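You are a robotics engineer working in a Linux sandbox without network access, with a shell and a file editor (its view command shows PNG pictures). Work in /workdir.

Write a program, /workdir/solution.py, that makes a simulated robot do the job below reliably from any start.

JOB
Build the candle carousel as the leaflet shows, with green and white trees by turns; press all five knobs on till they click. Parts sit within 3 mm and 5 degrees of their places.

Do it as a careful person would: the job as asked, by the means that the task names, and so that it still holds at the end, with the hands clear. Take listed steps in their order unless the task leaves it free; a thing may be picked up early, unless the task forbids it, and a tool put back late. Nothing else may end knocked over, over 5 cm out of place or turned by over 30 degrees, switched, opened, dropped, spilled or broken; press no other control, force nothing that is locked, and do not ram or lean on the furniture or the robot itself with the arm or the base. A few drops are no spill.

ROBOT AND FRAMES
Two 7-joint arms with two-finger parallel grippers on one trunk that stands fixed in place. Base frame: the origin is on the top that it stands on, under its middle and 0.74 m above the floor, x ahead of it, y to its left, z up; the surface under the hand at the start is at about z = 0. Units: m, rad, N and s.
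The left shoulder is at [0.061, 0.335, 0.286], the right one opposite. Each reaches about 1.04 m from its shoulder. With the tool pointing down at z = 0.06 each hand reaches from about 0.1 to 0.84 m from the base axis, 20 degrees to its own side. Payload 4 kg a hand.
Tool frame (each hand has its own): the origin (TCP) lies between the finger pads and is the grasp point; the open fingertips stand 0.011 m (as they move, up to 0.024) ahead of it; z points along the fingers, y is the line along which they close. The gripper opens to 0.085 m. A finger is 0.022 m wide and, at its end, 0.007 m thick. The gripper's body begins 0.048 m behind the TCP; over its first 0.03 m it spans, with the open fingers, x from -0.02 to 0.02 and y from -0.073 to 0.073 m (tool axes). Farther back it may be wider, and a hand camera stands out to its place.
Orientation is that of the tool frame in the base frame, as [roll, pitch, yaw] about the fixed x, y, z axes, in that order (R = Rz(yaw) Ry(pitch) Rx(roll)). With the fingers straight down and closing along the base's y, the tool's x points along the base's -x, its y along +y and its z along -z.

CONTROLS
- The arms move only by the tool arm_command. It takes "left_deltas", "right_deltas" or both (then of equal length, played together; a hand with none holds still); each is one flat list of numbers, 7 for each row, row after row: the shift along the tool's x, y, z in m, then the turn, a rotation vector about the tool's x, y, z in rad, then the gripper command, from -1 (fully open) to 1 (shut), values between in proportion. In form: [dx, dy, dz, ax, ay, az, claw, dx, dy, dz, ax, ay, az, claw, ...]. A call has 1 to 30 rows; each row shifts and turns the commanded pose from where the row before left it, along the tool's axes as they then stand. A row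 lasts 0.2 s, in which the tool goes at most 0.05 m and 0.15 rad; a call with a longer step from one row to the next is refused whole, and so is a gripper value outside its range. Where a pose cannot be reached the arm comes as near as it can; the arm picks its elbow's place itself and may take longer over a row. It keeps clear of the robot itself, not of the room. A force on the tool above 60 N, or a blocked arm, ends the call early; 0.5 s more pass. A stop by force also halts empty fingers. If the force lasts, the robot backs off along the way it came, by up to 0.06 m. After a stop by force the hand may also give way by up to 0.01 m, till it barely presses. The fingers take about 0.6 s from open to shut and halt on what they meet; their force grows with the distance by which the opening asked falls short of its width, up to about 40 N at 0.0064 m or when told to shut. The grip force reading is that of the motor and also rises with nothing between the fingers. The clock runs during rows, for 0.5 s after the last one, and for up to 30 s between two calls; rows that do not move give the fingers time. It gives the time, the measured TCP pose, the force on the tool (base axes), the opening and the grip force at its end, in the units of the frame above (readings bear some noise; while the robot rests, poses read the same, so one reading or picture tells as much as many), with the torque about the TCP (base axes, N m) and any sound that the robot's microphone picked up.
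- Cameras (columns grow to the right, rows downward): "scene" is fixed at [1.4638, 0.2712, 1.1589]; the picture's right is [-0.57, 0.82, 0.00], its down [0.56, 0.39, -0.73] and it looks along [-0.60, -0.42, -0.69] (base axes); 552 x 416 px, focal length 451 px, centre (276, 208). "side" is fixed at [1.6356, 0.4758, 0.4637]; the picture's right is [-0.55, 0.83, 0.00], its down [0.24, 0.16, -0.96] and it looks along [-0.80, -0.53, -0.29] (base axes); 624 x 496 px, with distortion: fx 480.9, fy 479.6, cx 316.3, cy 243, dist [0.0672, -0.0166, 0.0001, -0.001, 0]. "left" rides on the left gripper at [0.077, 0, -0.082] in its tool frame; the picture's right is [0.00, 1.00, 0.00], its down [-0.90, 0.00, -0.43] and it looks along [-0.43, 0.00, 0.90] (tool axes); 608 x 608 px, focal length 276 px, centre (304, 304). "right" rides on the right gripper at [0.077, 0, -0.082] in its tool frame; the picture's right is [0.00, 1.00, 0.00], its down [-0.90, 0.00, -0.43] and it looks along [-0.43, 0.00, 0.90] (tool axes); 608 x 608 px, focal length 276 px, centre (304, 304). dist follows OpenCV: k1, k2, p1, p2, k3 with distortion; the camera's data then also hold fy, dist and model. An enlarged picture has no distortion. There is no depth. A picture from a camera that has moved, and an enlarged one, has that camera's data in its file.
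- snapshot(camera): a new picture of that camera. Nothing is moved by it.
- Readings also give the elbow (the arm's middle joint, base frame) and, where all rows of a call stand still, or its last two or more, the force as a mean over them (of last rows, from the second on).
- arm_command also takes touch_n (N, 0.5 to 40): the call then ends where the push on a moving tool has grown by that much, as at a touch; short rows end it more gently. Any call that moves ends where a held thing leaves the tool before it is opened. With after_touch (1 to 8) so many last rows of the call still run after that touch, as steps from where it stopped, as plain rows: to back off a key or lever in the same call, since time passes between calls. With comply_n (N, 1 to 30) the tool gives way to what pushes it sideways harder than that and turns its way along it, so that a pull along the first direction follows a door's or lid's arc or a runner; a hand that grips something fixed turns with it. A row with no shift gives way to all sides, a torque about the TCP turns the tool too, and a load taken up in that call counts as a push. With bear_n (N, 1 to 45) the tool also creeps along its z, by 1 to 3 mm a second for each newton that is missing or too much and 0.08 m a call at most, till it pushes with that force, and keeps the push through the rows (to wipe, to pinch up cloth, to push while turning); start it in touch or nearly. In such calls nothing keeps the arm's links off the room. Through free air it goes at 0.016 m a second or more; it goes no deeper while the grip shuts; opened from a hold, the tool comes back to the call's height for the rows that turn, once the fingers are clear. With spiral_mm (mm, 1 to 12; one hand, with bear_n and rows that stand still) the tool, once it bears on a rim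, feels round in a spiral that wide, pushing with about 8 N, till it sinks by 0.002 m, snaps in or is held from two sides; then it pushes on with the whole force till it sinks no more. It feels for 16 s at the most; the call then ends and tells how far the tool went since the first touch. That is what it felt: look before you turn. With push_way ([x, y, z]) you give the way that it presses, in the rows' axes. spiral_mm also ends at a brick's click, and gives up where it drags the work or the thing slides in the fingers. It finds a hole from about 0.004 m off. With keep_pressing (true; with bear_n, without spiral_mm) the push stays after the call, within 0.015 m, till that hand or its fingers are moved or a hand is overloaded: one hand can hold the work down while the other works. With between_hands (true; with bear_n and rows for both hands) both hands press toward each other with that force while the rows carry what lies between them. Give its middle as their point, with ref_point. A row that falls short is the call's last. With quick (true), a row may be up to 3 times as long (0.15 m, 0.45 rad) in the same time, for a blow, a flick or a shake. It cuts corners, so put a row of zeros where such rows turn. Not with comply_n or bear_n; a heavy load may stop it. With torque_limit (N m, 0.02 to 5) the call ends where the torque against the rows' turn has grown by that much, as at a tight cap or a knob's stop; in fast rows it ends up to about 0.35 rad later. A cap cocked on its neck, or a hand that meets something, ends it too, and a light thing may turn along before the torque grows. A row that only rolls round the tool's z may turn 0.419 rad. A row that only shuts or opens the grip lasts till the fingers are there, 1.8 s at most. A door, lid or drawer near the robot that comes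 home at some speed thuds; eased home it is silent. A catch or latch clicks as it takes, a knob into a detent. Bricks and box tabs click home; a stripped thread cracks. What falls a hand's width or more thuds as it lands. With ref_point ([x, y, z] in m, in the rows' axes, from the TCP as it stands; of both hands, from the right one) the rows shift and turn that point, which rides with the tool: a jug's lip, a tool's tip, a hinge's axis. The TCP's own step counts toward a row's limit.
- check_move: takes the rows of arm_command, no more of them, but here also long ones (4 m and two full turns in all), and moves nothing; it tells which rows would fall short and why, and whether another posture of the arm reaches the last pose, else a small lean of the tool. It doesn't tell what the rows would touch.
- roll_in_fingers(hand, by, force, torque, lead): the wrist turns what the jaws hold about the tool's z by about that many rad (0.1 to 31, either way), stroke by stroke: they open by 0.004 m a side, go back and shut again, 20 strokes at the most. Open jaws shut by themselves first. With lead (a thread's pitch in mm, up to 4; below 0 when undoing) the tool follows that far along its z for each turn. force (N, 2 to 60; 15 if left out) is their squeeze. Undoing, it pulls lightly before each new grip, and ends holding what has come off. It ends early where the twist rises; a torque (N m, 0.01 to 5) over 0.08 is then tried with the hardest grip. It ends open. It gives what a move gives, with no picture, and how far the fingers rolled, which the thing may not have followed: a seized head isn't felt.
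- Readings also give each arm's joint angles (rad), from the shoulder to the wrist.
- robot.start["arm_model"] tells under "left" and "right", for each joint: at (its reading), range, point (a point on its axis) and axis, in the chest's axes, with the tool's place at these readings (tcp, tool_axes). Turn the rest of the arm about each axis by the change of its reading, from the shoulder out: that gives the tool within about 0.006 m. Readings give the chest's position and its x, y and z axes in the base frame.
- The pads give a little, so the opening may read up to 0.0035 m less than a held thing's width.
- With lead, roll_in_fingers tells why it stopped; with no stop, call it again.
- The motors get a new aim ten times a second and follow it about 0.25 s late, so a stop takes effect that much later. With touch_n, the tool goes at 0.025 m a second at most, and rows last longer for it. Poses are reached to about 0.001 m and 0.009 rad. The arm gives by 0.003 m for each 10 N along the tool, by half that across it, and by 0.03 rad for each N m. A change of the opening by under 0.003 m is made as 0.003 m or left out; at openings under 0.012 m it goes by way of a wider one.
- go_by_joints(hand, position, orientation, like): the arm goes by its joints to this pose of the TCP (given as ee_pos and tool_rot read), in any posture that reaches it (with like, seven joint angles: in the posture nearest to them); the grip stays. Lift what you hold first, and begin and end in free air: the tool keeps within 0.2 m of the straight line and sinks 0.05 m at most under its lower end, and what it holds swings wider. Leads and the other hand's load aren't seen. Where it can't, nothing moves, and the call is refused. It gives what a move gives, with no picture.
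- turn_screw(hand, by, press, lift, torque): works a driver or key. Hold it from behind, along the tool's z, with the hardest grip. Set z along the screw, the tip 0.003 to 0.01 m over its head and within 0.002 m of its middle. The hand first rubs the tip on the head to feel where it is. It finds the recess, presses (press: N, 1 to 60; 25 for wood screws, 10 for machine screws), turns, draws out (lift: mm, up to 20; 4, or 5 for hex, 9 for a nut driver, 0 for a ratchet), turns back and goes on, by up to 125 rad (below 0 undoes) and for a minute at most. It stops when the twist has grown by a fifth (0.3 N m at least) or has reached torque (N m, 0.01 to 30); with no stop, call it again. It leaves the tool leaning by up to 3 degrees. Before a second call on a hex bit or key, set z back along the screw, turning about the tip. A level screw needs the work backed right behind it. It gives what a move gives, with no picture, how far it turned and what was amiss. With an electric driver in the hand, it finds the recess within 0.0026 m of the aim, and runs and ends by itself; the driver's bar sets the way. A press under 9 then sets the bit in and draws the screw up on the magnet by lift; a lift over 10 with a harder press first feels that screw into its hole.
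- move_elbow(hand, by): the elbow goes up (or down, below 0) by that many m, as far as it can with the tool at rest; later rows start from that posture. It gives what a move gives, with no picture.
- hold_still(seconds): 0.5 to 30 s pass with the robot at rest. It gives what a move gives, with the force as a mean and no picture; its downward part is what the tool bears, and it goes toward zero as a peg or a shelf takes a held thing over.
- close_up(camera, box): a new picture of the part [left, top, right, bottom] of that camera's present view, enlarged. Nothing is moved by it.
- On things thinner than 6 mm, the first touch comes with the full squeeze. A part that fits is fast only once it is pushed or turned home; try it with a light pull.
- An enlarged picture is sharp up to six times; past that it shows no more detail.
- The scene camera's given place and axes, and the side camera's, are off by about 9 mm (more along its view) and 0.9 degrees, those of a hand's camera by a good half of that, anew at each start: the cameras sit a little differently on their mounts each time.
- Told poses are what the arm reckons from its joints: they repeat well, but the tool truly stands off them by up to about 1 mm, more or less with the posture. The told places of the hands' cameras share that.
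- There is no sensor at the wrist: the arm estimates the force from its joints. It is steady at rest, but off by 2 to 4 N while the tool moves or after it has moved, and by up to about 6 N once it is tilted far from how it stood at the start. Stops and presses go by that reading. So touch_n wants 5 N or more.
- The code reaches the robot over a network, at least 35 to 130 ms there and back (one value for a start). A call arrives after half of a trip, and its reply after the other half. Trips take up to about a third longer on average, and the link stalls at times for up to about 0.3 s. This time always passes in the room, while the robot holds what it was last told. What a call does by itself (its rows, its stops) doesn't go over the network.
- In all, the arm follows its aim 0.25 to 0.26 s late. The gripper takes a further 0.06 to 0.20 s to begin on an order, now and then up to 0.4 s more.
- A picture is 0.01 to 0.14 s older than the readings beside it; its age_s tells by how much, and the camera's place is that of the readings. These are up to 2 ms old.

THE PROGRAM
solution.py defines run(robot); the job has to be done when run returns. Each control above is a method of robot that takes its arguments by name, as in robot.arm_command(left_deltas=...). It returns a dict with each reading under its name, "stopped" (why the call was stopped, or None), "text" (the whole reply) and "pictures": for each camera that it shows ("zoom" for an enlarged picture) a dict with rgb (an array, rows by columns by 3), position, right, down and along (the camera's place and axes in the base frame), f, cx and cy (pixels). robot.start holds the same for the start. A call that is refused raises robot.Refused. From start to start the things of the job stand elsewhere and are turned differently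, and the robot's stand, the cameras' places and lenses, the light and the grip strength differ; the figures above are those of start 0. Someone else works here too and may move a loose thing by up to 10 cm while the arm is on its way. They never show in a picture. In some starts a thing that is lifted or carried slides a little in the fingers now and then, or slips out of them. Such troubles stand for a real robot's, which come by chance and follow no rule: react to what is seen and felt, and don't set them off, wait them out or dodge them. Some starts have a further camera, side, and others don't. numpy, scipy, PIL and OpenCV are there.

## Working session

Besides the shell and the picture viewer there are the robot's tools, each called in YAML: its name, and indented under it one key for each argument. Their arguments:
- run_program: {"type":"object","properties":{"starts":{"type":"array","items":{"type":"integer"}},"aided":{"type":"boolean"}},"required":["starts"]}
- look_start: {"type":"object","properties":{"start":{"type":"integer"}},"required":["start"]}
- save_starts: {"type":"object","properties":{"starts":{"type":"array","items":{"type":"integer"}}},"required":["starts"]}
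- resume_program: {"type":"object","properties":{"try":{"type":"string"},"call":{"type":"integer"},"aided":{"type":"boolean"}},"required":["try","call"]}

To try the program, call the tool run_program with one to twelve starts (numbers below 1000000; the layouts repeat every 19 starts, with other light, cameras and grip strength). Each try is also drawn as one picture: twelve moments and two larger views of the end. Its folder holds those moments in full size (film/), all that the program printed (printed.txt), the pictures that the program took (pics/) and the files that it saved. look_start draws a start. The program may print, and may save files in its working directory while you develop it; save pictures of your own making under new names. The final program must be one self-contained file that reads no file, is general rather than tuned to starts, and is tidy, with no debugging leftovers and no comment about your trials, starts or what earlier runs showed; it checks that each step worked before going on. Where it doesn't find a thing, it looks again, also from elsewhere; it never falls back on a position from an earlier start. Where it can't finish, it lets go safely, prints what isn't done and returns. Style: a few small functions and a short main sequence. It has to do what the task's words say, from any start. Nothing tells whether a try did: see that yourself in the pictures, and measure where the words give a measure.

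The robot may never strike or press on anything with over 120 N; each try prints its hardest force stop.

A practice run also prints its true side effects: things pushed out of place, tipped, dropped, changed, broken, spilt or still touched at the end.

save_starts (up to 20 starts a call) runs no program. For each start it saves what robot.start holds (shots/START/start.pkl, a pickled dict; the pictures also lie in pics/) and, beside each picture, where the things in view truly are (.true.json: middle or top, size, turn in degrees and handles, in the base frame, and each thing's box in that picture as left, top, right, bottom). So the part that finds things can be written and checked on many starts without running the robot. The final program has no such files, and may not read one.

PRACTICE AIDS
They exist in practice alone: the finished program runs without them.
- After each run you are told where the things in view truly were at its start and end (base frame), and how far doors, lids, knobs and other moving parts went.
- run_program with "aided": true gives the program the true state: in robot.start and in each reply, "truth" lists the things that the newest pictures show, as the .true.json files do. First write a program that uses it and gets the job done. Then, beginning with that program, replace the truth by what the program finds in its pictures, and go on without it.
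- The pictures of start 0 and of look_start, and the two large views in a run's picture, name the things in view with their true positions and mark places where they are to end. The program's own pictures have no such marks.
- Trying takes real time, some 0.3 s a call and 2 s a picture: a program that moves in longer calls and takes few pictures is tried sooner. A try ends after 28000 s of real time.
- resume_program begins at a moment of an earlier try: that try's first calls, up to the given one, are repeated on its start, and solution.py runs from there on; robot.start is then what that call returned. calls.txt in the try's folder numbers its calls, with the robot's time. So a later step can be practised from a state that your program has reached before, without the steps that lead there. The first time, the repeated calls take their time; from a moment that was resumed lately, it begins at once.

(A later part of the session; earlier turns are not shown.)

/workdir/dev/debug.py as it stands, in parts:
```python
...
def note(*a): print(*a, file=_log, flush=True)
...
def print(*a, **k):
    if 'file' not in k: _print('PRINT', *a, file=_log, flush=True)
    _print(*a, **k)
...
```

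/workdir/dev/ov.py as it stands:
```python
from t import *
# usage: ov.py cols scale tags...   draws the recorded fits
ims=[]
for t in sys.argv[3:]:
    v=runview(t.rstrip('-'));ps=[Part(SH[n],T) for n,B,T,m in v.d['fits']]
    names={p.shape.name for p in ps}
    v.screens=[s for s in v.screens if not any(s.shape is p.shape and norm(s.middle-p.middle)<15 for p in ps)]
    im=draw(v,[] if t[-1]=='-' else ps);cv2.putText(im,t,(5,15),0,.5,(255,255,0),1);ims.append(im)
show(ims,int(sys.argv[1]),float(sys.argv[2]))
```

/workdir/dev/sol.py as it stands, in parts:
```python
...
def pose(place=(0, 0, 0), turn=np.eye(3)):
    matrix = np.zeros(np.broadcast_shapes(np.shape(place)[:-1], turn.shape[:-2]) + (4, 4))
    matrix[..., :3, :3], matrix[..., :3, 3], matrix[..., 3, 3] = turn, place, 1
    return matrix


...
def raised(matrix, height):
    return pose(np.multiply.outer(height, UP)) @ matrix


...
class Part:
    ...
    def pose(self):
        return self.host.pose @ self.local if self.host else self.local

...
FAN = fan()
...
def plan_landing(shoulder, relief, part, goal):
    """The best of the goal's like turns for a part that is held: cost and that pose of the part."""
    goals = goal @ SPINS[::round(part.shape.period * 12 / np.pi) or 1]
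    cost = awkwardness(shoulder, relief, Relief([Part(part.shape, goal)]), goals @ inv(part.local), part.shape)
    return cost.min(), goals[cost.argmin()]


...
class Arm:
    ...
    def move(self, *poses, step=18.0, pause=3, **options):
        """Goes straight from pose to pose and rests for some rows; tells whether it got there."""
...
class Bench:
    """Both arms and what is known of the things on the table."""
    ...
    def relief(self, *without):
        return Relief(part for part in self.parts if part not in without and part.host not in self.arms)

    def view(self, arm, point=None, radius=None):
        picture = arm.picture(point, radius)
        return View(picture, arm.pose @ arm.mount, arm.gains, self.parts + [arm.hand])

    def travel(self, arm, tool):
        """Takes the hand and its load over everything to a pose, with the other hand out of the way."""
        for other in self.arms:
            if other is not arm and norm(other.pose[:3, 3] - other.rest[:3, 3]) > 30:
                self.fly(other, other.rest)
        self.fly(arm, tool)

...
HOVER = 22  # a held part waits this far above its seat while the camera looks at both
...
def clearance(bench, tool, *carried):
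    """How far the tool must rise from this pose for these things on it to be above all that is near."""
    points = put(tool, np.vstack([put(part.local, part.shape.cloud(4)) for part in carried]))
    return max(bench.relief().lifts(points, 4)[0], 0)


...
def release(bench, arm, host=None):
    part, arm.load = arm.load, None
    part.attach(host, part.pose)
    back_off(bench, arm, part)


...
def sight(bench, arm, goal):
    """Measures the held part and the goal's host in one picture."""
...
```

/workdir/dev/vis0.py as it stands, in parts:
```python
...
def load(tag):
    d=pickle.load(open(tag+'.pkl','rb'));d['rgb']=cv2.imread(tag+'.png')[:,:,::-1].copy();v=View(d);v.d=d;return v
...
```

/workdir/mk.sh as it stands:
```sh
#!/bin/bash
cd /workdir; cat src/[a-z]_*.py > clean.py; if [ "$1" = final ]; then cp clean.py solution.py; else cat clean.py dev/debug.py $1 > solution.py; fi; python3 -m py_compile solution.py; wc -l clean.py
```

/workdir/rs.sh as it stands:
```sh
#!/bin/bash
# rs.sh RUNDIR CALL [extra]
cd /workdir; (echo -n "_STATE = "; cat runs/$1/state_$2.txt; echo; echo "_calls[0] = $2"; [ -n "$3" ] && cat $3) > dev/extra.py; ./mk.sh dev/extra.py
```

View /workdir/pics/m.png

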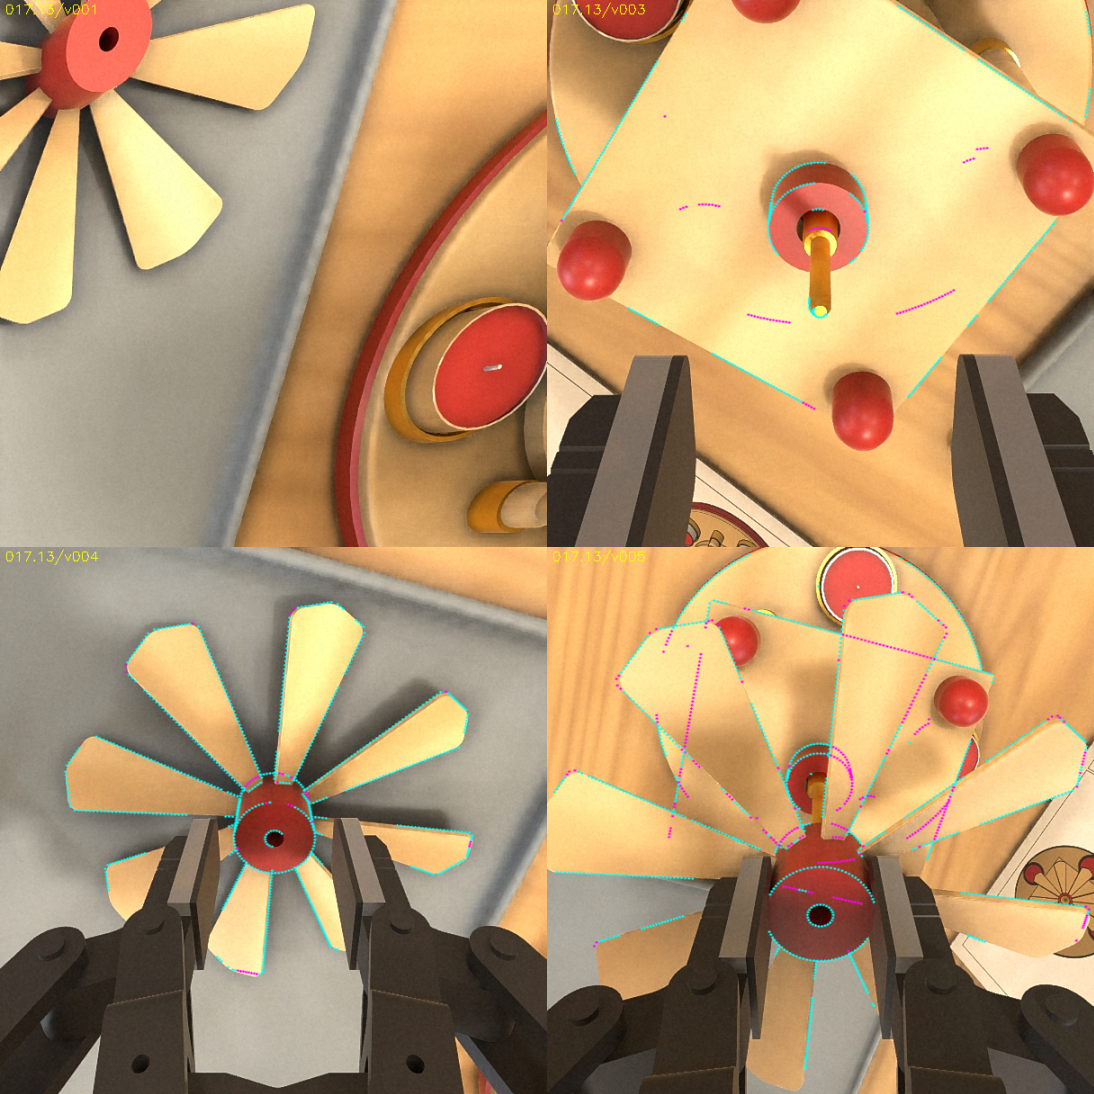

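```bash
cd /workdir; ./lg 017 13 "v006 left" 28 330 | grep -v "refit v... base"; cd dev; python3 - <<'EOF'
import pickle
for n in (5,6,7,8):
    d=pickle.load(open('/workdir/runs/017_start13/v%03d.pkl'%n,'rb'))
    print(n,[(t['name'].split()[-1],t.get('centre'),t.get('tilt')) for t in d['truth'] if any(k in t['name'] for k in ('turntable','roof','fan','pillar'))])
EOF
python3 ov.py 3 0.8 017.13/v005- 017.13/v006- 017.13/v007-
```

```text
v006 left by sight zoom 2.1 real 376
 locate v006 fan m 0.41 tint 1.00 [601.1 -24.3 196.8] tilt 0.3 dir -177 yaw -88.3 moved [0 0 -0.1] TRUE err [0.1 -0.3 -0.2] tilt 0 yaw -88
 refit v006 roof m 0.23 tint 1.00 [601.7 -24.3 112.3] tilt 0.2 dir -150 yaw -88.8 moved [0.2 0.1 0] TRUE err [0.7 -0.4 -4.7] tilt 0 yaw 1
 l t942 3 [601.4 -23 215.9] [-73.9 0 5.1] err [0.4 0.1 0] F [0.2 0.9 -1.2] w 26 by insert
 l t943 2 [601.3 -23.5 213.7] [-73.9 0.4 4.8] err [0.3 -0.4 0.8] F [0.5 -0.4 -0.4] w 26 by insert
 l t945 30 {'touch_n': 6} [601.4 -23.7 205.6] [-73.9 0.4 4.8] err [0.4 -0.6 31.2] F [0.4 -0.2 1.8] w 26 stopped in row 9 (left hand): the force on the tool changed by as much as was asked; the commanded pose now li by lower
 l t947 5 [600.4 -22.9 231.3] [-73.8 0.2 4.5] err [-0.6 0.2 -0.6] F [0.8 0.6 -1.3] w 26 by insert
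v007 left by sight zoom 2.1 real 399
 locate v007 fan m 0.40 tint 1.00 [601.1 -24.6 196.4] tilt 0.2 dir -96 yaw -88.7 moved [0 0 -0.1] TRUE err [0.1 0.3 -0.6] tilt 0 yaw -89
 refit v007 roof m 0.21 tint 1.00 [601.3 -24.3 112.3] tilt 0.2 dir -149 yaw -88.8 moved [-0.4 0.1 0] TRUE err [1.2 -0.4 -4.7] tilt 0 yaw 1
 l t948 3 [600.7 -23.1 216.4] [-73.8 0.2 4.5] err [0.2 0 0.4] F [0.1 0.5 -0.6] w 26 by insert
 l t949 2 [600.8 -23.2 213.1] [-73.8 0.5 4.9] err [0.3 -0.1 0.1] F [-0.3 1.1 0.6] w 26 by insert
 l t952 29 {'touch_n': 6} [601.1 -23.5 205.4] [-73.7 0.7 5.1] err [0.6 -0.4 31] F [0.3 1.4 1.7] w 26 stopped in row 9 (left hand): the force on the tool changed by as much as was asked; the commanded pose now li by lower
 l t953 5 [600.2 -22.9 231.7] [-73.8 0 4.2] err [-0.3 0.2 -0.3] F [-0.1 0 -1.7] w 26 by insert
PRINT the fan does not go into its place; looking again
 l t954 1 [600.2 -22.9 231.7] [-73.8 0 4.2] err [0 0 0] F [-0.1 0 -1.6] w 26 by fly
 l t958 22 [662.4 138 129.8] [-12.6 0.1 4.6] err [-25.8 -71.2 63.6] F [0.7 1.8 1.5] w 0 stopped in row 17 (left hand): the held thing left the tool; the commanded pose is now the measured one {'heard': 'pop pop thud thud'} by fly
 l t959 1 [662.4 138 129.8] [-12.8 0.1 4.6] err [0 0 0] F [0.3 1.2 1.2] w 0 by fly
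 l t961 6 [688 209.6 68.3] [15 0.1 4.7] err [-0.2 0.4 0.1] F [0.2 0.2 0.4] w 0 by fly
 l t962 4 [687.6 209.1 55.9] [14.9 0.2 4.7] err [-0.6 -0.1 0] F [0.2 1.1 0.8] w 0 by fly
 l t963 4 {'touch_n': 6} [689.2 209 53] [14.9 0.2 4.7] err [1 -0.2 0.1] F [1.3 0.5 0.3] w 0 by lower
 l t966 12 {'touch_n': 6} [688.2 209.1 40.6] [14.9 0.2 4.7] err [0 -0.1 0.2] F [0 1 -0.1] w 0 by lower
 l t968 1 [688.2 209.2 40.6] [14.9 0.2 4.7] err [0 0.1 0] F [0 1.1 -0.1] w 36 by back_off
 l t969 4 [688.3 208.8 54.9] [14.9 0.2 4.8] err [0.1 -0.4 -0.7] F [0.4 -0.3 -0.4] w 36 by back_off
 l t970 2 [688.2 209 80.4] [14.9 0.2 4.8] err [-0.1 0.2 0.7] F [1 0.4 0.4] w 36 by fly
 l t977 30 [503.3 302.5 451.4] [-83.9 -0.1 19.2] err [0.9 1.8 -0.7] F [0.5 1.3 -0.8] w 36 by fly
5 [('turntable', [0.602, -0.025, 0.097], 0), ('pillar', [0.647, -0.068, 0.073], 0), ('pillar', [0.558, -0.07, 0.073], 0), ('pillar', [0.556, 0.019, 0.073], 0), ('pillar', [0.646, 0.021, 0.073], 1), ('roof', [0.602, -0.024, 0.123], 0), ('fan', [0.601, -0.024, 0.209], 0)]
6 [('turntable', [0.601, -0.024, 0.123], 0), ('pillar', [0.647, -0.068, 0.077], 0), ('pillar', [0.557, -0.07, 0.077], 0), ('pillar', [0.556, 0.019, 0.077], 0), ('pillar', [0.645, 0.021, 0.077], 0), ('roof', [0.601, -0.024, 0.127], 0), ('fan', [0.601, -0.024, 0.209], 0)]
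7 [('turntable', [0.601, -0.024, 0.123], 0), ('pillar', [0.646, -0.069, 0.076], 0), ('pillar', [0.557, -0.07, 0.076], 0), ('pillar', [0.556, 0.019, 0.076], 0), ('pillar', [0.645, 0.02, 0.076], 0), ('roof', [0.6, -0.024, 0.127], 0), ('fan', [0.601, -0.025, 0.209], 0)]
8 [('turntable', [0.627, 0.09, 0.067], 89), ('pillar', [0.663, 0.079, 0.115], 91), ('pillar', [0.556, 0.095, 0.018], 77), ('pillar', [0.584, 0.106, 0.022], 93), ('pillar', [0.673, 0.068, 0.025], 89), ('roof', [0.64, 0.14, 0.068], 92), ('fan', [0.651, 0.171, 0.072], 68)]
```

View /workdir/pics/m.png

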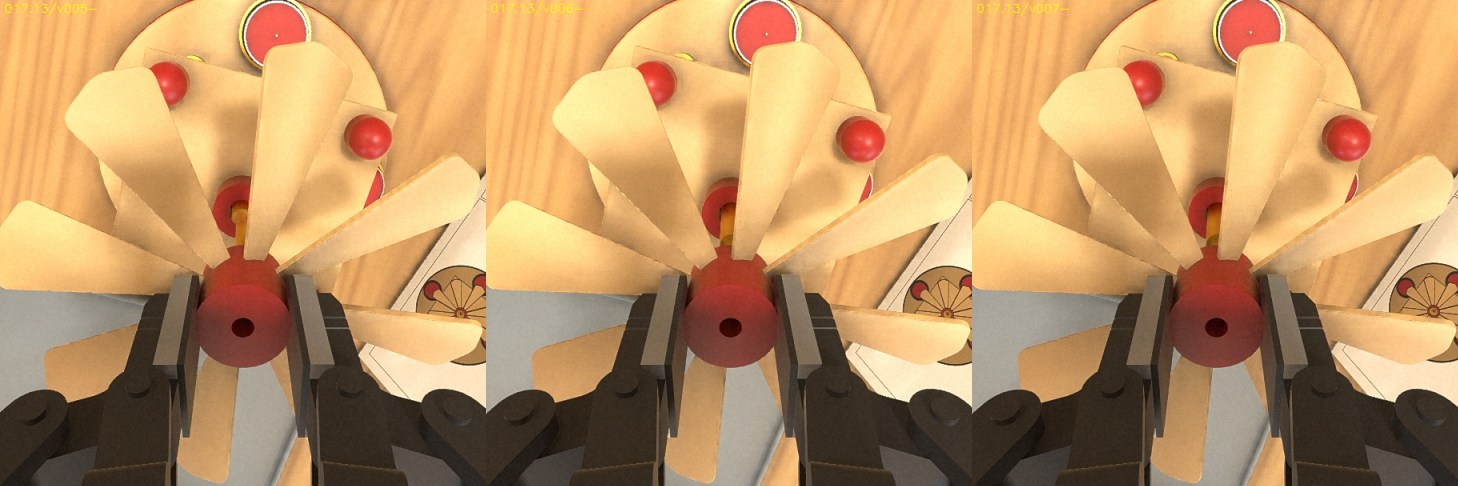

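```bash
cd /workdir && ls pics | head -50; ls runs | head -20; ls runs/001_start0 | head -20
```

```text
m.png
r_left.png
r_right.png
002_start0
003_start0
004_start1
004_start2
004_start4
004_start9
005_start0
006_start0
007_start2
008_start0
009_start0
010_start9
011_start9
012_start10
012_start13
012_start9
013_start0
013_start9
014_start0
014_start13ls: cannot access 'runs/001_start0': No such file or directory
```

```bash
cd /workdir && ls runs/002_start0 runs/002_start0/pics runs/003_start0 | head -90 | tr '\n' ' '; grep -n "leaflet\|close_up" runs/002_start0/solution.py | head
```

```text
runs/002_start0: a_left.png a_left2.png a_right.png a_right2.png a_scene.png a_side.png calls.txt film film.png pics printed.txt solution.py  runs/002_start0/pics: 000_left.json 000_left.png 000_right.json 000_right.png 000_scene.json 000_scene.png 000_side.json 000_side.png 001_zoom.json 001_zoom.png 002_zoom.json 002_zoom.png 003_zoom.json 003_zoom.png 004_zoom.json 004_zoom.png 005_zoom.json 005_zoom.png 006_zoom.json 006_zoom.png 008_left.json 008_left.png  runs/003_start0: b0.pkl b0.png b1.pkl b1.png b2.pkl b2.png calls.txt film film.png l0.pkl l0.png leaf0.pkl leaf0.png leaf1.pkl leaf1.png leaf2.pkl leaf2.png leaf3.pkl leaf3.png leaf4.pkl leaf4.png leaf5.pkl leaf5.png pics printed.txt solution.py t0.pkl t0.png 5:    r=robot.close_up(camera='side',box=[320,150,480,280]); print(r.keys(), r['text']); save('a_side',r['pictures']['zoom'])
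7:    r=robot.close_up(camera='scene',box=[300,135,450,270]); save('a_scene',r['pictures']['zoom'])
8:    r=robot.close_up(camera='right',box=[270,0,608,240]); save('a_right',r['pictures']['zoom'])
10:    r=robot.close_up(camera='left',box=[0,0,320,230]); save('a_left',r['pictures']['zoom'])
11:    r=robot.close_up(camera='right',box=[210,260,410,420]); save('a_right2',r['pictures']['zoom'])
12:    r=robot.close_up(camera='left',box=[310,250,540,430]); save('a_left2',r['pictures']['zoom'])
```

```bash
cd /workdir && python3 - <<'EOF'
import cv2,numpy as np
ims=[cv2.resize(cv2.imread('runs/003_start0/leaf%d.png'%k),(500,500),interpolation=cv2.INTER_AREA) for k in range(6)]
cv2.imwrite('pics/m.png',np.vstack([np.hstack(ims[:3]),np.hstack(ims[3:])]))
EOF
```

```text
(no output)
```

View /workdir/pics/m.png

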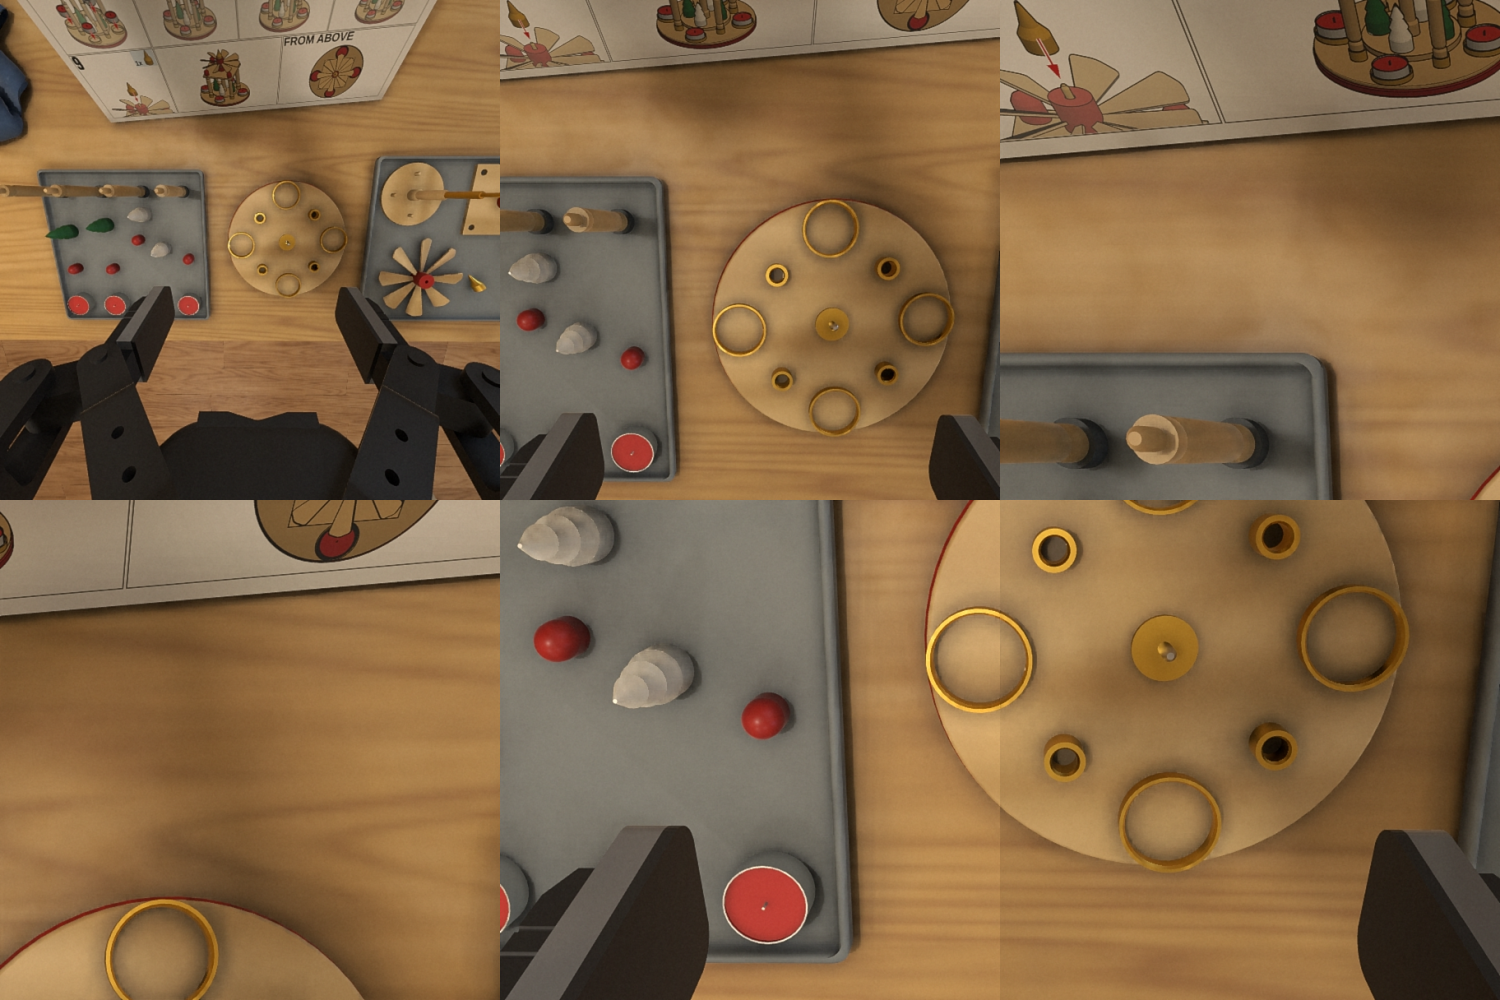

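```bash
cd /workdir && cat > dev/x2.py <<'EOF'
def plant_trees(*a): pass
_ins = insert
def insert(bench, arm, goal):
    if arm.load.shape is not FAN: return _ins(bench, arm, goal)
    part = arm.load
    cost, goal.pose = plan_landing(arm.shoulder, bench.relief(), part, goal.pose)
    tool = goal.pose @ inv(part.local)
    entry = max(clearance(bench, tool, part), 8)
    bench.travel(arm, raised(tool, entry + HOVER))
    sight(bench, arm, goal)
    tool = goal.pose @ inv(part.local)
    arm.move(raised(tool, entry + HOVER), raised(tool, entry + 6), pause=1)
    arm.move(raised(tool, entry + 3), pause=1)
    for f in (6, 9, 12, 16, 20, 25, 30):
        arm.move(raised(tool, -0.7), step=1.5, touch_n=f); note(arm.reply['text'][:600])
        bench.view(arm, part.middle, 100); note([(t['name'].split()[-1],t.get('centre'),t.get('tilt')) for t in _last['truth'] if any(k in t['name'] for k in ('turntable','roof','fan'))])
        if arm.pose[2, 3] < tool[2, 3] + 2.5: return
    release(bench, arm); bench.view(arm, part.middle, 100); note([(t['name'].split()[-1],t.get('centre'),t.get('tilt')) for t in _last['truth'] if any(k in t['name'] for k in ('turntable','roof','fan'))])
    raise SystemError('stop')
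_sv = Bench.survey; _k = [0]
def _sv2(self):
    _k[0] += 1
    if _k[0] > 2: raise SystemError('enough')
    _sv(self)
Bench.survey = _sv2
EOF
./rs.sh 016_start13 487 dev/x2.py
```

```text
1136 clean.py
```

resume_program:
  try: "016_start13"
  call: 487
  aided: true

```text
start 13: the program ran to its end; ended at 1115 s after 121 calls; force stops 0; side effects: car spire is still touched; picture: runs/018_start13/film.png
truly, at the start (base frame, m): carousel base middle [0.601, -0.025, 0.017], turned 91.0 degrees; carousel turntable middle [0.545, 0.173, 0.084], turned 0.0 degrees; wooden tree middle [0.591, -0.405, 0.033], turned 0.0 degrees; carousel pillar middle [0.524, -0.404, 0.063], turned 0.0 degrees; carousel candle middle [0.724, -0.406, 0.015], turned 0.0 degrees; wooden tree middle [0.593, -0.293, 0.033], turned -53.0 degrees; carousel pillar middle [0.525, -0.338, 0.063], turned 0.0 degrees; carousel candle middle [0.725, -0.339, 0.015], turned 0.0 degrees; wooden tree middle [0.591, -0.338, 0.033], turned 0.0 degrees; carousel pillar middle [0.525, -0.271, 0.063], turned 0.0 degrees; carousel candle middle [0.725, -0.272, 0.015], turned 0.0 degrees; wooden tree middle [0.612, -0.187, 0.033], turned -168.0 degrees; carousel pillar middle [0.526, -0.204, 0.063], turned 0.0 degrees; carousel candle middle [0.726, -0.206, 0.015], turned 0.0 degrees; carousel roof middle [0.554, 0.327, 0.016], turned 90.0 degrees; carousel fan middle [0.69, 0.21, 0.018], turned 0.0 degrees
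truly, at the end (base frame, m): carousel base middle [0.601, -0.025, 0.017], turned 91.0 degrees; carousel turntable middle [0.6, -0.024, 0.097], turned 2.0 degrees; wooden tree middle [0.568, -0.026, 0.052], turned 137.0 degrees; carousel pillar middle [0.647, -0.068, 0.073], turned 0.0 degrees; carousel candle middle [0.603, -0.102, 0.025], turned -172.0 degrees; wooden tree middle [0.602, -0.057, 0.053], turned -143.0 degrees; carousel pillar middle [0.558, -0.07, 0.073], turned 1.0 degrees; carousel candle middle [0.523, -0.027, 0.025], turned 87.0 degrees; wooden tree middle [0.633, -0.023, 0.053], turned 61.0 degrees; carousel pillar middle [0.556, 0.019, 0.073], turned 1.0 degrees; carousel candle middle [0.6, 0.054, 0.025], turned 20.0 degrees; wooden tree middle [0.6, 0.008, 0.052], turned 15.0 degrees; carousel pillar middle [0.646, 0.02, 0.073], turned -46.0 degrees; carousel candle middle [0.68, -0.024, 0.025], turned 89.0 degrees; carousel roof middle [0.601, -0.025, 0.123], turned 1.0 degrees; carousel fan middle [0.6, -0.024, 0.154], turned -88.0 degrees
the top knob and its place are not both to be seen; looking again
```

```bash
cd /workdir; ./lg 018 13 "v005 left" 90 300 | grep -v "refit v... base" | grep -v "by fly" | grep -v "^ search" | cut -c1-300
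```

```text
v005 left by insert zoom 1.5 real 91
[('turntable' [0.602 -0.025 0.097] 0) ('roof' [0.601 -0.025 0.123] 0) ('fan' [0.601 -0.025 0.182] 0)]
 l t937 23 {'touch_n': 9} [600.1 -22.7 202.9] [-73.6 0.1 5.2] err [0 -0.3 28] F [0.1 -0.9 1.4] w 26 stopped in row 7 (left hand): the force on the tool changed by as much as was asked; the commanded pose now li by insert
t: 936.6
left_ee_pos: [0.6001 -0.0227 0.2029]
left_tool_rot: [-3.14 -0.091 -1.285]
left_force: [0.1 -0.9 1.4]
left_wrist_torque: [0.34 0.16 0.33]
left_gripper_width: 0.026
left_gripper_force: 31.7
left_joint angles: [0.272 0.956 -0.791 0.885 0.586 1.408 0.431]
left_elbow: [0.3901 0.2451 0.532]
right_ee_pos: [0.4703 -0.4292 0.3699]
right_tool_rot: [3.14 0.003 0.002]
right_force: [-0.8 1.7 -2.5]
right_wrist_torque: [-0.33 -0.15 -0.14]
right_gripper_width: 0
right_gripper_force: 25.5
right_joint angles: [0.209 0.283 0.628 1.367 -0.162 1.546 0.405]
right_elbow: [0.1
v006 left by insert zoom 1.5 real 105
[('turntable' [0.602 -0.024 0.097] 0) ('roof' [0.601 -0.025 0.123] 0) ('fan' [0.601 -0.025 0.18] 0)]
 l t939 22 {'touch_n': 12} [600 -22.7 201] [-73.5 0.3 5.3] err [-0.1 -0.3 26.1] F [1.2 -0.2 1.1] w 26 stopped in row 9 (left hand): the force on the tool changed by as much as was asked; the commanded pose now li by insert
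t: 939.2
left_ee_pos: [0.6 -0.0227 0.201]
left_tool_rot: [-3.136 -0.093 -1.284]
left_force: [1.2 -0.2 1.1]
left_wrist_torque: [0.12 0.2 0.29]
left_gripper_width: 0.026
left_gripper_force: 31.9
left_joint angles: [0.272 0.955 -0.787 0.894 0.583 1.396 0.429]
left_elbow: [0.3899 0.2447 0.5332]
right_ee_pos: [0.4704 -0.4292 0.3699]
right_tool_rot: [3.14 0.003 0.002]
right_force: [-0.9 1.7 -2.5]
right_wrist_torque: [-0.33 -0.15 -0.13]
right_gripper_width: 0
right_gripper_force: 26
right_joint angles: [0.209 0.283 0.628 1.367 -0.162 1.546 0.405]
right_elbow: [0.1798
v007 left by insert zoom 1.5 real 119
[('turntable' [0.601 -0.024 0.097] 0) ('roof' [0.601 -0.025 0.123] 0) ('fan' [0.601 -0.025 0.178] 0)]
 l t944 21 {'touch_n': 16} [601.3 -23.6 187.1] [-73.5 -0.1 5.4] err [1.2 -1.2 12.2] F [-0.2 2 15.7] w 26 by insert
t: 944
left_ee_pos: [0.6013 -0.0236 0.1871]
left_tool_rot: [3.14 -0.094 -1.283]
left_force: [-0.2 2 15.7]
left_mean force: [-0.17 2.03 15.65]
left_wrist_torque: [0.05 0.01 0.31]
left_gripper_width: 0.026
left_gripper_force: 31.9
left_joint angles: [0.271 0.97 -0.778 0.908 0.583 1.372 0.428]
left_elbow: [0.394 0.2451 0.5272]
right_ee_pos: [0.4703 -0.4291 0.37]
right_tool_rot: [3.14 0.003 0.002]
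right_force: [-0.8 1.7 -2.6]
right_mean force: [-0.82 1.68 -2.56]
right_wrist_torque: [-0.32 -0.15 -0.13]
right_gripper_width: 0
right_gripper_force: 25.8
right_joint an
v008 left by insert zoom 1.5 real 149
[('turntable' [0.602 -0.025 0.097] 0) ('roof' [0.601 -0.025 0.123] 0) ('fan' [0.602 -0.026 0.164] 0)]
 l t947 12 {'touch_n': 20} [600.4 -23.4 176.8] [-73.6 0.1 5.5] err [0.3 -1 1.9] F [1.4 1.1 18.5] w 26 by insert
t: 947.1
left_ee_pos: [0.6004 -0.0234 0.1768]
left_tool_rot: [-3.14 -0.096 -1.284]
left_force: [1.4 1.1 18.5]
left_mean force: [1.46 1.13 18.45]
left_wrist_torque: [-0.08 0.04 0.28]
left_gripper_width: 0.026
left_gripper_force: 31.4
left_joint angles: [0.264 0.974 -0.775 0.939 0.586 1.339 0.421]
left_elbow: [0.395 0.247 0.5261]
right_ee_pos: [0.4703 -0.4291 0.37]
right_tool_rot: [3.14 0.003 0.002]
right_force: [-0.8 1.7 -2.6]
right_mean force: [-0.83 1.66 -2.56]
right_wrist_torque: [-0.32 -0.15 -0.13]
right_gripper_width: 0
right_gripper_force: 25.6
right_joint an
v009 left by insert zoom 1.5 real 168
[('turntable' [0.601 -0.025 0.097] 0) ('roof' [0.601 -0.025 0.123] 0) ('fan' [0.601 -0.025 0.154] 0)]
 l t949 1 [600.1 -23.5 176.5] [-73.7 0 5.4] err [-0.3 -0.1 -0.3] F [0.7 0.6 1.8] w 35.5 by back_off
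 l t950 4 [598.5 -21.5 178.6] [-73.7 -0.4 4.7] err [-1.6 2 -12.9] F [0.7 0.3 0.6] w 36 by back_off
v010 left by close_views zoom 1.6 real 176
 refit v010 roof m 0.35 tint 0.00 [601.2 -25.4 112.3] tilt 0.1 dir -154 yaw -88.8 moved [0.3 -0.2 0] TRUE err [0.2 -0.5 -0.7] tilt 0 yaw 1
 turn v010 0 [601 -24.7 140.2] tilt 0.1 dir -154 yaw -88.8 TRUE err [0 0.3 -1.8] tilt 0 yaw -88
```

View /workdir/runs/018_start13/film.png

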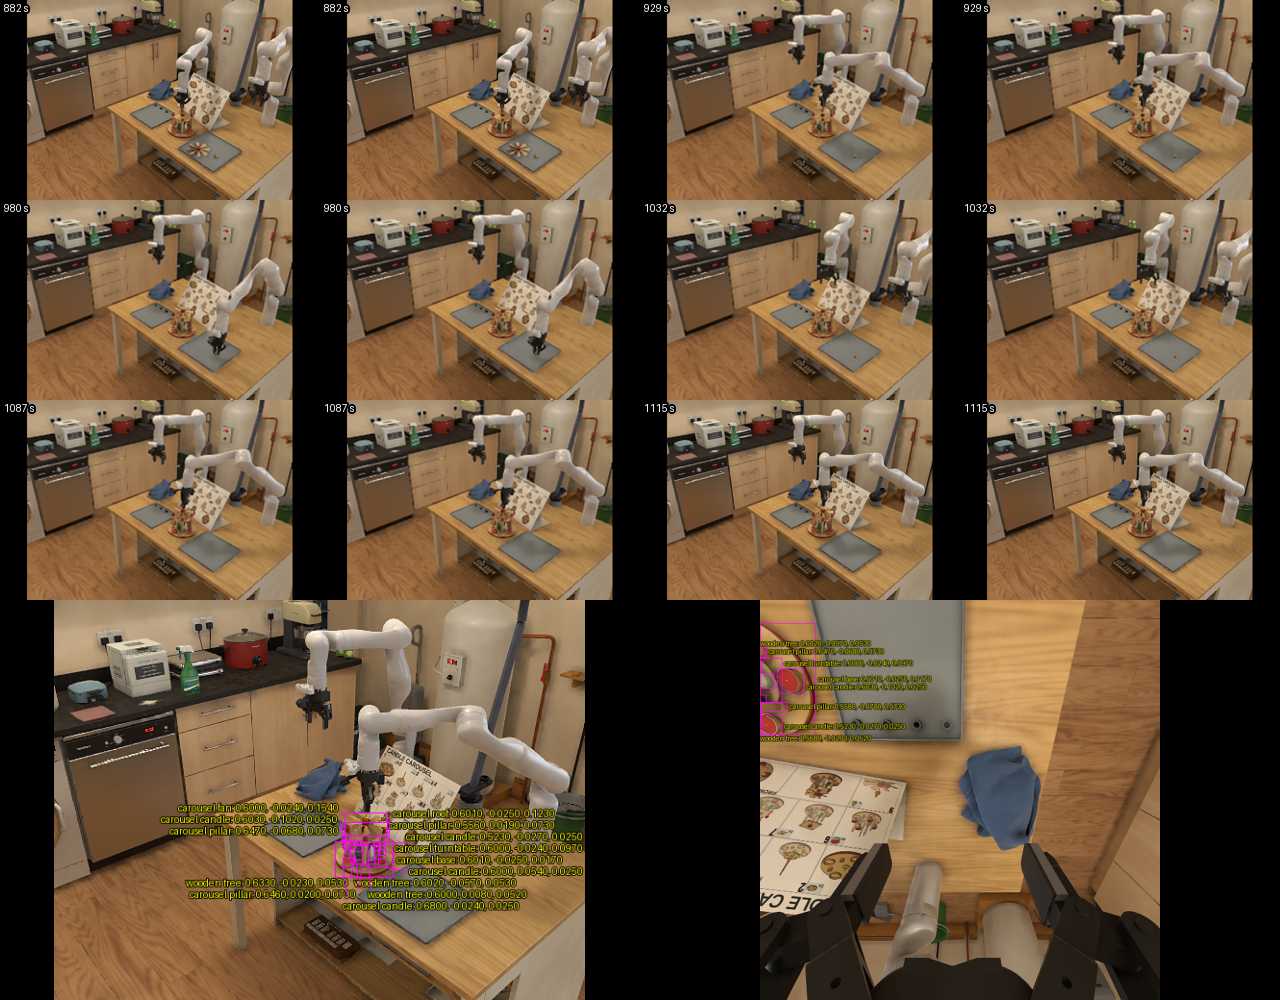

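```bash
cd /workdir && ./lg 018 13 "v010 left" 400 260 | grep -v "refit v... base\|refit v... roof" | grep -v "by fly" | grep -v "^ search.*\(base\|tray\|leaflet\)" | cut -c1-240
```

```text
v010 left by close_views zoom 1.6 real 176
 turn v010 0 [601 -24.7 140.2] tilt 0.1 dir -154 yaw -88.8 TRUE err [0 0.3 -1.8] tilt 0 yaw -88
 refit v010 fan m 0.38 tint 1.00 [600.7 -24.8 140.2] tilt 0.1 dir -155 yaw -88.4 moved [-0.3 -0.1 0] TRUE err [-0.3 0.2 -1.8] tilt 0 yaw -88
DONE fan call 523 TRUE err [-0.3 0.2 -1.8] tilt 0 yaw -88
CHOOSE top knob goal [600.7 -24.8 164.8] tilt 0.1 dir -155 yaw -88.4 ('left' '[659.9 324.3 6] tilt 0 dir -99 yaw 0' 'grasp' '[657.8 324.3 32.8] [0 0 5]') 0.3s
 l t952 1 [598.5 -21.5 178.6] [-73.7 -0.4 4.7] err [0 0 0] F [0.8 0.3 0.7] w 28.1 by reach_around
v011 left by reach_around zoom 3.5 real 192
 locate v011 top knob m 0.35 tint 1.00 [660.3 324.7 6] tilt 0 dir -34 yaw 0.1 moved [0.4 0.5 0] TRUE err [102.3 394.7 -108.4] tilt 0 yaw -74
 l t962 3 [657.1 324.5 39.7] [0 0.2 5.5] err [-1 -0.2 -0.1] F [0.2 1.1 1.2] w 28.1 by reach_around
 l t963 5 {'touch_n': 6} [658.5 324.9 32.9] [0 0.1 4.8] err [0.4 0.2 0.1] F [1.2 0.5 -0.1] w 28.1 by lower
 l t964 1 [658.5 325 33] [0 0.1 4.8] err [0 0.1 0.1] F [1.1 0.7 0] w 18 by reach_around
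v012 left by sight zoom 2.6 real 210
 locate v012 top knob m 0.58 tint 1.00 [600.4 -24.6 197] tilt 0.7 dir -24 yaw -28.2 moved [-0.1 0.1 -0.1] TRUE err [42.6 45.4 82.6] tilt 0 yaw -74
 turn v012 -1.1 [600.7 -24.5 140.2] tilt 0.1 dir -156 yaw -89.6 TRUE err [-0.3 0.5 -1.8] tilt 0 yaw -88
 refit v012 fan m 0.39 tint 1.00 [600.3 -25.2 140.2] tilt 0.1 dir -132 yaw -88.4 moved [-0.4 -0.7 0] TRUE err [-0.7 -0.2 -1.8] tilt 0 yaw -88
 refit v012 spindle's tip m 0.02 [600.3 -25.3 164.2] tilt 0.1 dir -132 yaw -88.4 
PRINT the top knob and its place are not both to be seen; looking again
 l t983 4 {'touch_n': 6} [658.5 324.7 45.7] [-0.3 0.2 5.6] err [0.3 0 0.6] F [0.5 0.7 0.6] w 18 by lower
 l t986 12 {'touch_n': 6} [657.8 324.6 32.9] [-0.3 -0.1 5.9] err [-0.4 -0.1 0.3] F [0.7 1.7 1.4] w 18 by lower
 l t987 1 [657.7 324.5 32.8] [-0.3 -0.1 5.9] err [-0.1 -0.1 -0.1] F [0.7 1.3 0.5] w 28.1 by back_off
 l t989 5 [657.9 324.5 54.5] [-0.3 -0.1 5.9] err [0.2 0 -0.2] F [0.2 0.4 -0.4] w 28.1 by back_off
 l t998 1 [490.1 306.8 450.9] [-90.1 -0.1 20.3] err [0 -0.1 -0.2] F [0.4 0.4 1.1] w 85.2 by look_from
v013 left by look_from zoom 1 real 243
 r t1018 1 [494.5 -249.9 458.5] [96.9 -0.1 19.9] err [0 0 -0.1] F [0.9 -0.2 -0.5] w 85.2 by look_from
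v014 right by look_from zoom 1 real 268
v015 right by look_from zoom 2.1 real 286
v016 left by look_from zoom 2.1 real 298
 locate v016 large tray m 0.55 tint 1.00 [629.7 254.5 0] tilt 0 dir 9 yaw -0.2 moved [0.2 -1.1 0] 
 search 1.5s v016 top knob m 0.51 tint 1.00 [659.3 324 5.9] tilt 0 dir -118 yaw 0 
v017 right by look_from zoom 2.1 real 311
 locate v017 small tray m 0.29 tint 1.00 [625.3 -305 0] tilt 0 dir 89 yaw -0.4 moved [1.4 0.3 0] 
CHOOSE top knob goal [600.3 -25.9 165.2] tilt 0.1 dir -118 yaw -26.7 ('left' '[659.3 324 5.9] tilt 0 dir -118 yaw 0' 'grasp' '[657.1 324 32.8] [0 0 5]') 0.2s
 l t1059 1 [470.9 430.1 370.3] [-0.1 0.2 -0.2] err [0 0.1 0] F [-0.4 0.4 1.3] w 28.1 by reach_around
v018 left by reach_around zoom 3.5 real 325
 locate v018 top knob m 0.38 tint 1.00 [659.6 324.4 5.9] tilt 0 dir -22 yaw 0.1 moved [0.4 0.4 0] 
 l t1074 3 [658.1 324.5 39.9] [0 0.2 4.7] err [0.6 0.1 0.1] F [-0.2 1 1.4] w 27.5 by reach_around
 l t1075 5 {'touch_n': 6} [658.2 324.6 32.9] [0 -0.1 5.2] err [0.7 0.2 0.1] F [1.6 0.2 0.7] w 27.5 by lower
 l t1076 1 [658.2 324.6 32.9] [0 -0.1 5.2] err [0 0 0] F [1.6 0.1 0.7] w 18 by reach_around
v019 left by sight zoom 2.6 real 341
 locate v019 top knob m 0.60 tint 1.00 [600.6 -25.7 197.8] tilt 1.2 dir -32 yaw -26.5 moved [0.1 0 0] 
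 turn v019 -1.1 [600.9 -25.3 140.6] tilt 0.1 dir -118 yaw -88.2 TRUE err [-0.1 -0.4 -1.4] tilt 0 yaw -88
 refit v019 fan m 0.41 tint 1.00 [600.5 -25 140.6] tilt 0.2 dir -107 yaw -88.4 moved [-0.4 0.3 0] TRUE err [-0.5 -0.1 -1.4] tilt 0 yaw -88
 refit v019 spindle's tip m 0.39 [600.8 -24.5 164.6] tilt 0.2 dir -107 yaw -88.4 moved [0.2 0.6 0] 
 l t1086 3 [599.1 -24 208.8] [-28.6 0.3 6.5] err [0.1 -0.4 0.4] F [-0.6 1 -0.8] w 18 by insert
 l t1087 2 [598.4 -23.3 205.2] [-28.6 -0.2 6.4] err [-0.6 0.3 -0.2] F [-0.1 0 0.3] w 18 by insert
 l t1091 13 {'touch_n': 6} [599.3 -24.2 194.3] [-28.8 0.1 6.5] err [0.3 -0.6 2.8] F [0.1 1 4.4] w 18 by lower
 l t1092 1 [599.2 -24.2 194.2] [-28.8 0.1 6.4] err [-0.1 0 -0.1] F [0.2 0.9 0.5] w 28.1 by back_off
 l t1093 4 [599.4 -23.5 206.5] [-28.8 0.1 6.4] err [0.2 0.7 -2.7] F [0.3 -0.2 -0.2] w 28.1 by back_off
v020 left by close_views zoom 2.3 real 364
 turn v020 0 [600.2 -25.1 140.6] tilt 0.2 dir -109 yaw -88.7 TRUE err [-0.8 -0.2 -1.4] tilt 0 yaw -88
 refit v020 fan m 0.40 tint 1.00 [600.4 -25.2 140.6] tilt 0.1 dir -102 yaw -88.3 moved [0.2 0 0] TRUE err [-0.6 -0.2 -1.4] tilt 0 yaw -88
 refit v020 spindle's tip m 0.00 [600.6 -24.6 164.6] tilt 0.1 dir -102 yaw -88.3 
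 refit v020 top knob m 0.47 tint 1.00 [600 -24.3 165.3] tilt 0.1 dir -105 yaw -28.3 moved [-0.6 0.3 0] 
 l t1099 1 [598.1 -26.7 236.9] [-33.7 0.2 -0.2] err [0 0 0] F [0.2 0.4 -0.3] w 0 by press
 l t1102 13 {'touch_n': 6} [597.8 -27.5 221.6] [-33.7 0.1 0.3] err [-0.2 -0.2 3.1] F [0.1 0.9 2] w 0 stopped in row 13 (left hand): the force on the tool changed by as much as was asked; the commanded pose now l by lower
 l t1104 6 {'bear_n': 20} [599.5 -28.9 221.1] [-33.7 0.2 1.2] err [1.7 -1.4 -0.5] F [-0.2 1.6 19.5] w 0 by install
 l t1105 5 [596.5 -25.9 225.7] [-33.7 0.1 -0.6] err [-1.5 1.4 -14.8] F [-0.6 0.3 0.4] w 0 by press
 l t1111 13 {'touch_n': 6} [597.9 -27.8 221.4] [-33.6 0 0.1] err [-0.1 -0.5 2.9] F [-0.2 1.1 4.2] w 0 by lower
 l t1113 6 {'bear_n': 30} [600.1 -28.9 220] [-33.5 0.2 1.4] err [2.2 -1.1 -1.4] F [-1.5 1.3 29.1] w 0 {'heard': 'snap'} by install
 l t1115 5 [596.6 -26.2 220.4] [-33.7 -0.1 -0.9] err [-1.4 1.1 -20.1] F [1.8 0.8 5] w 0 by press
DONE top knob call 607 
real 422.67334604263306
```

```bash
cd /workdir/dev && python3 ov.py 2 0.9 018.13/v012 018.13/v019 018.13/v020 017.13/v002; grep -o "the commanded pose now li.\{0,200\}" -r ../runs/*/printed.txt ../runs/018_start13/log.txt | sort | uniq | head -3
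```

```text
../runs/018_start13/log.txt:the commanded pose now li  by insert
```

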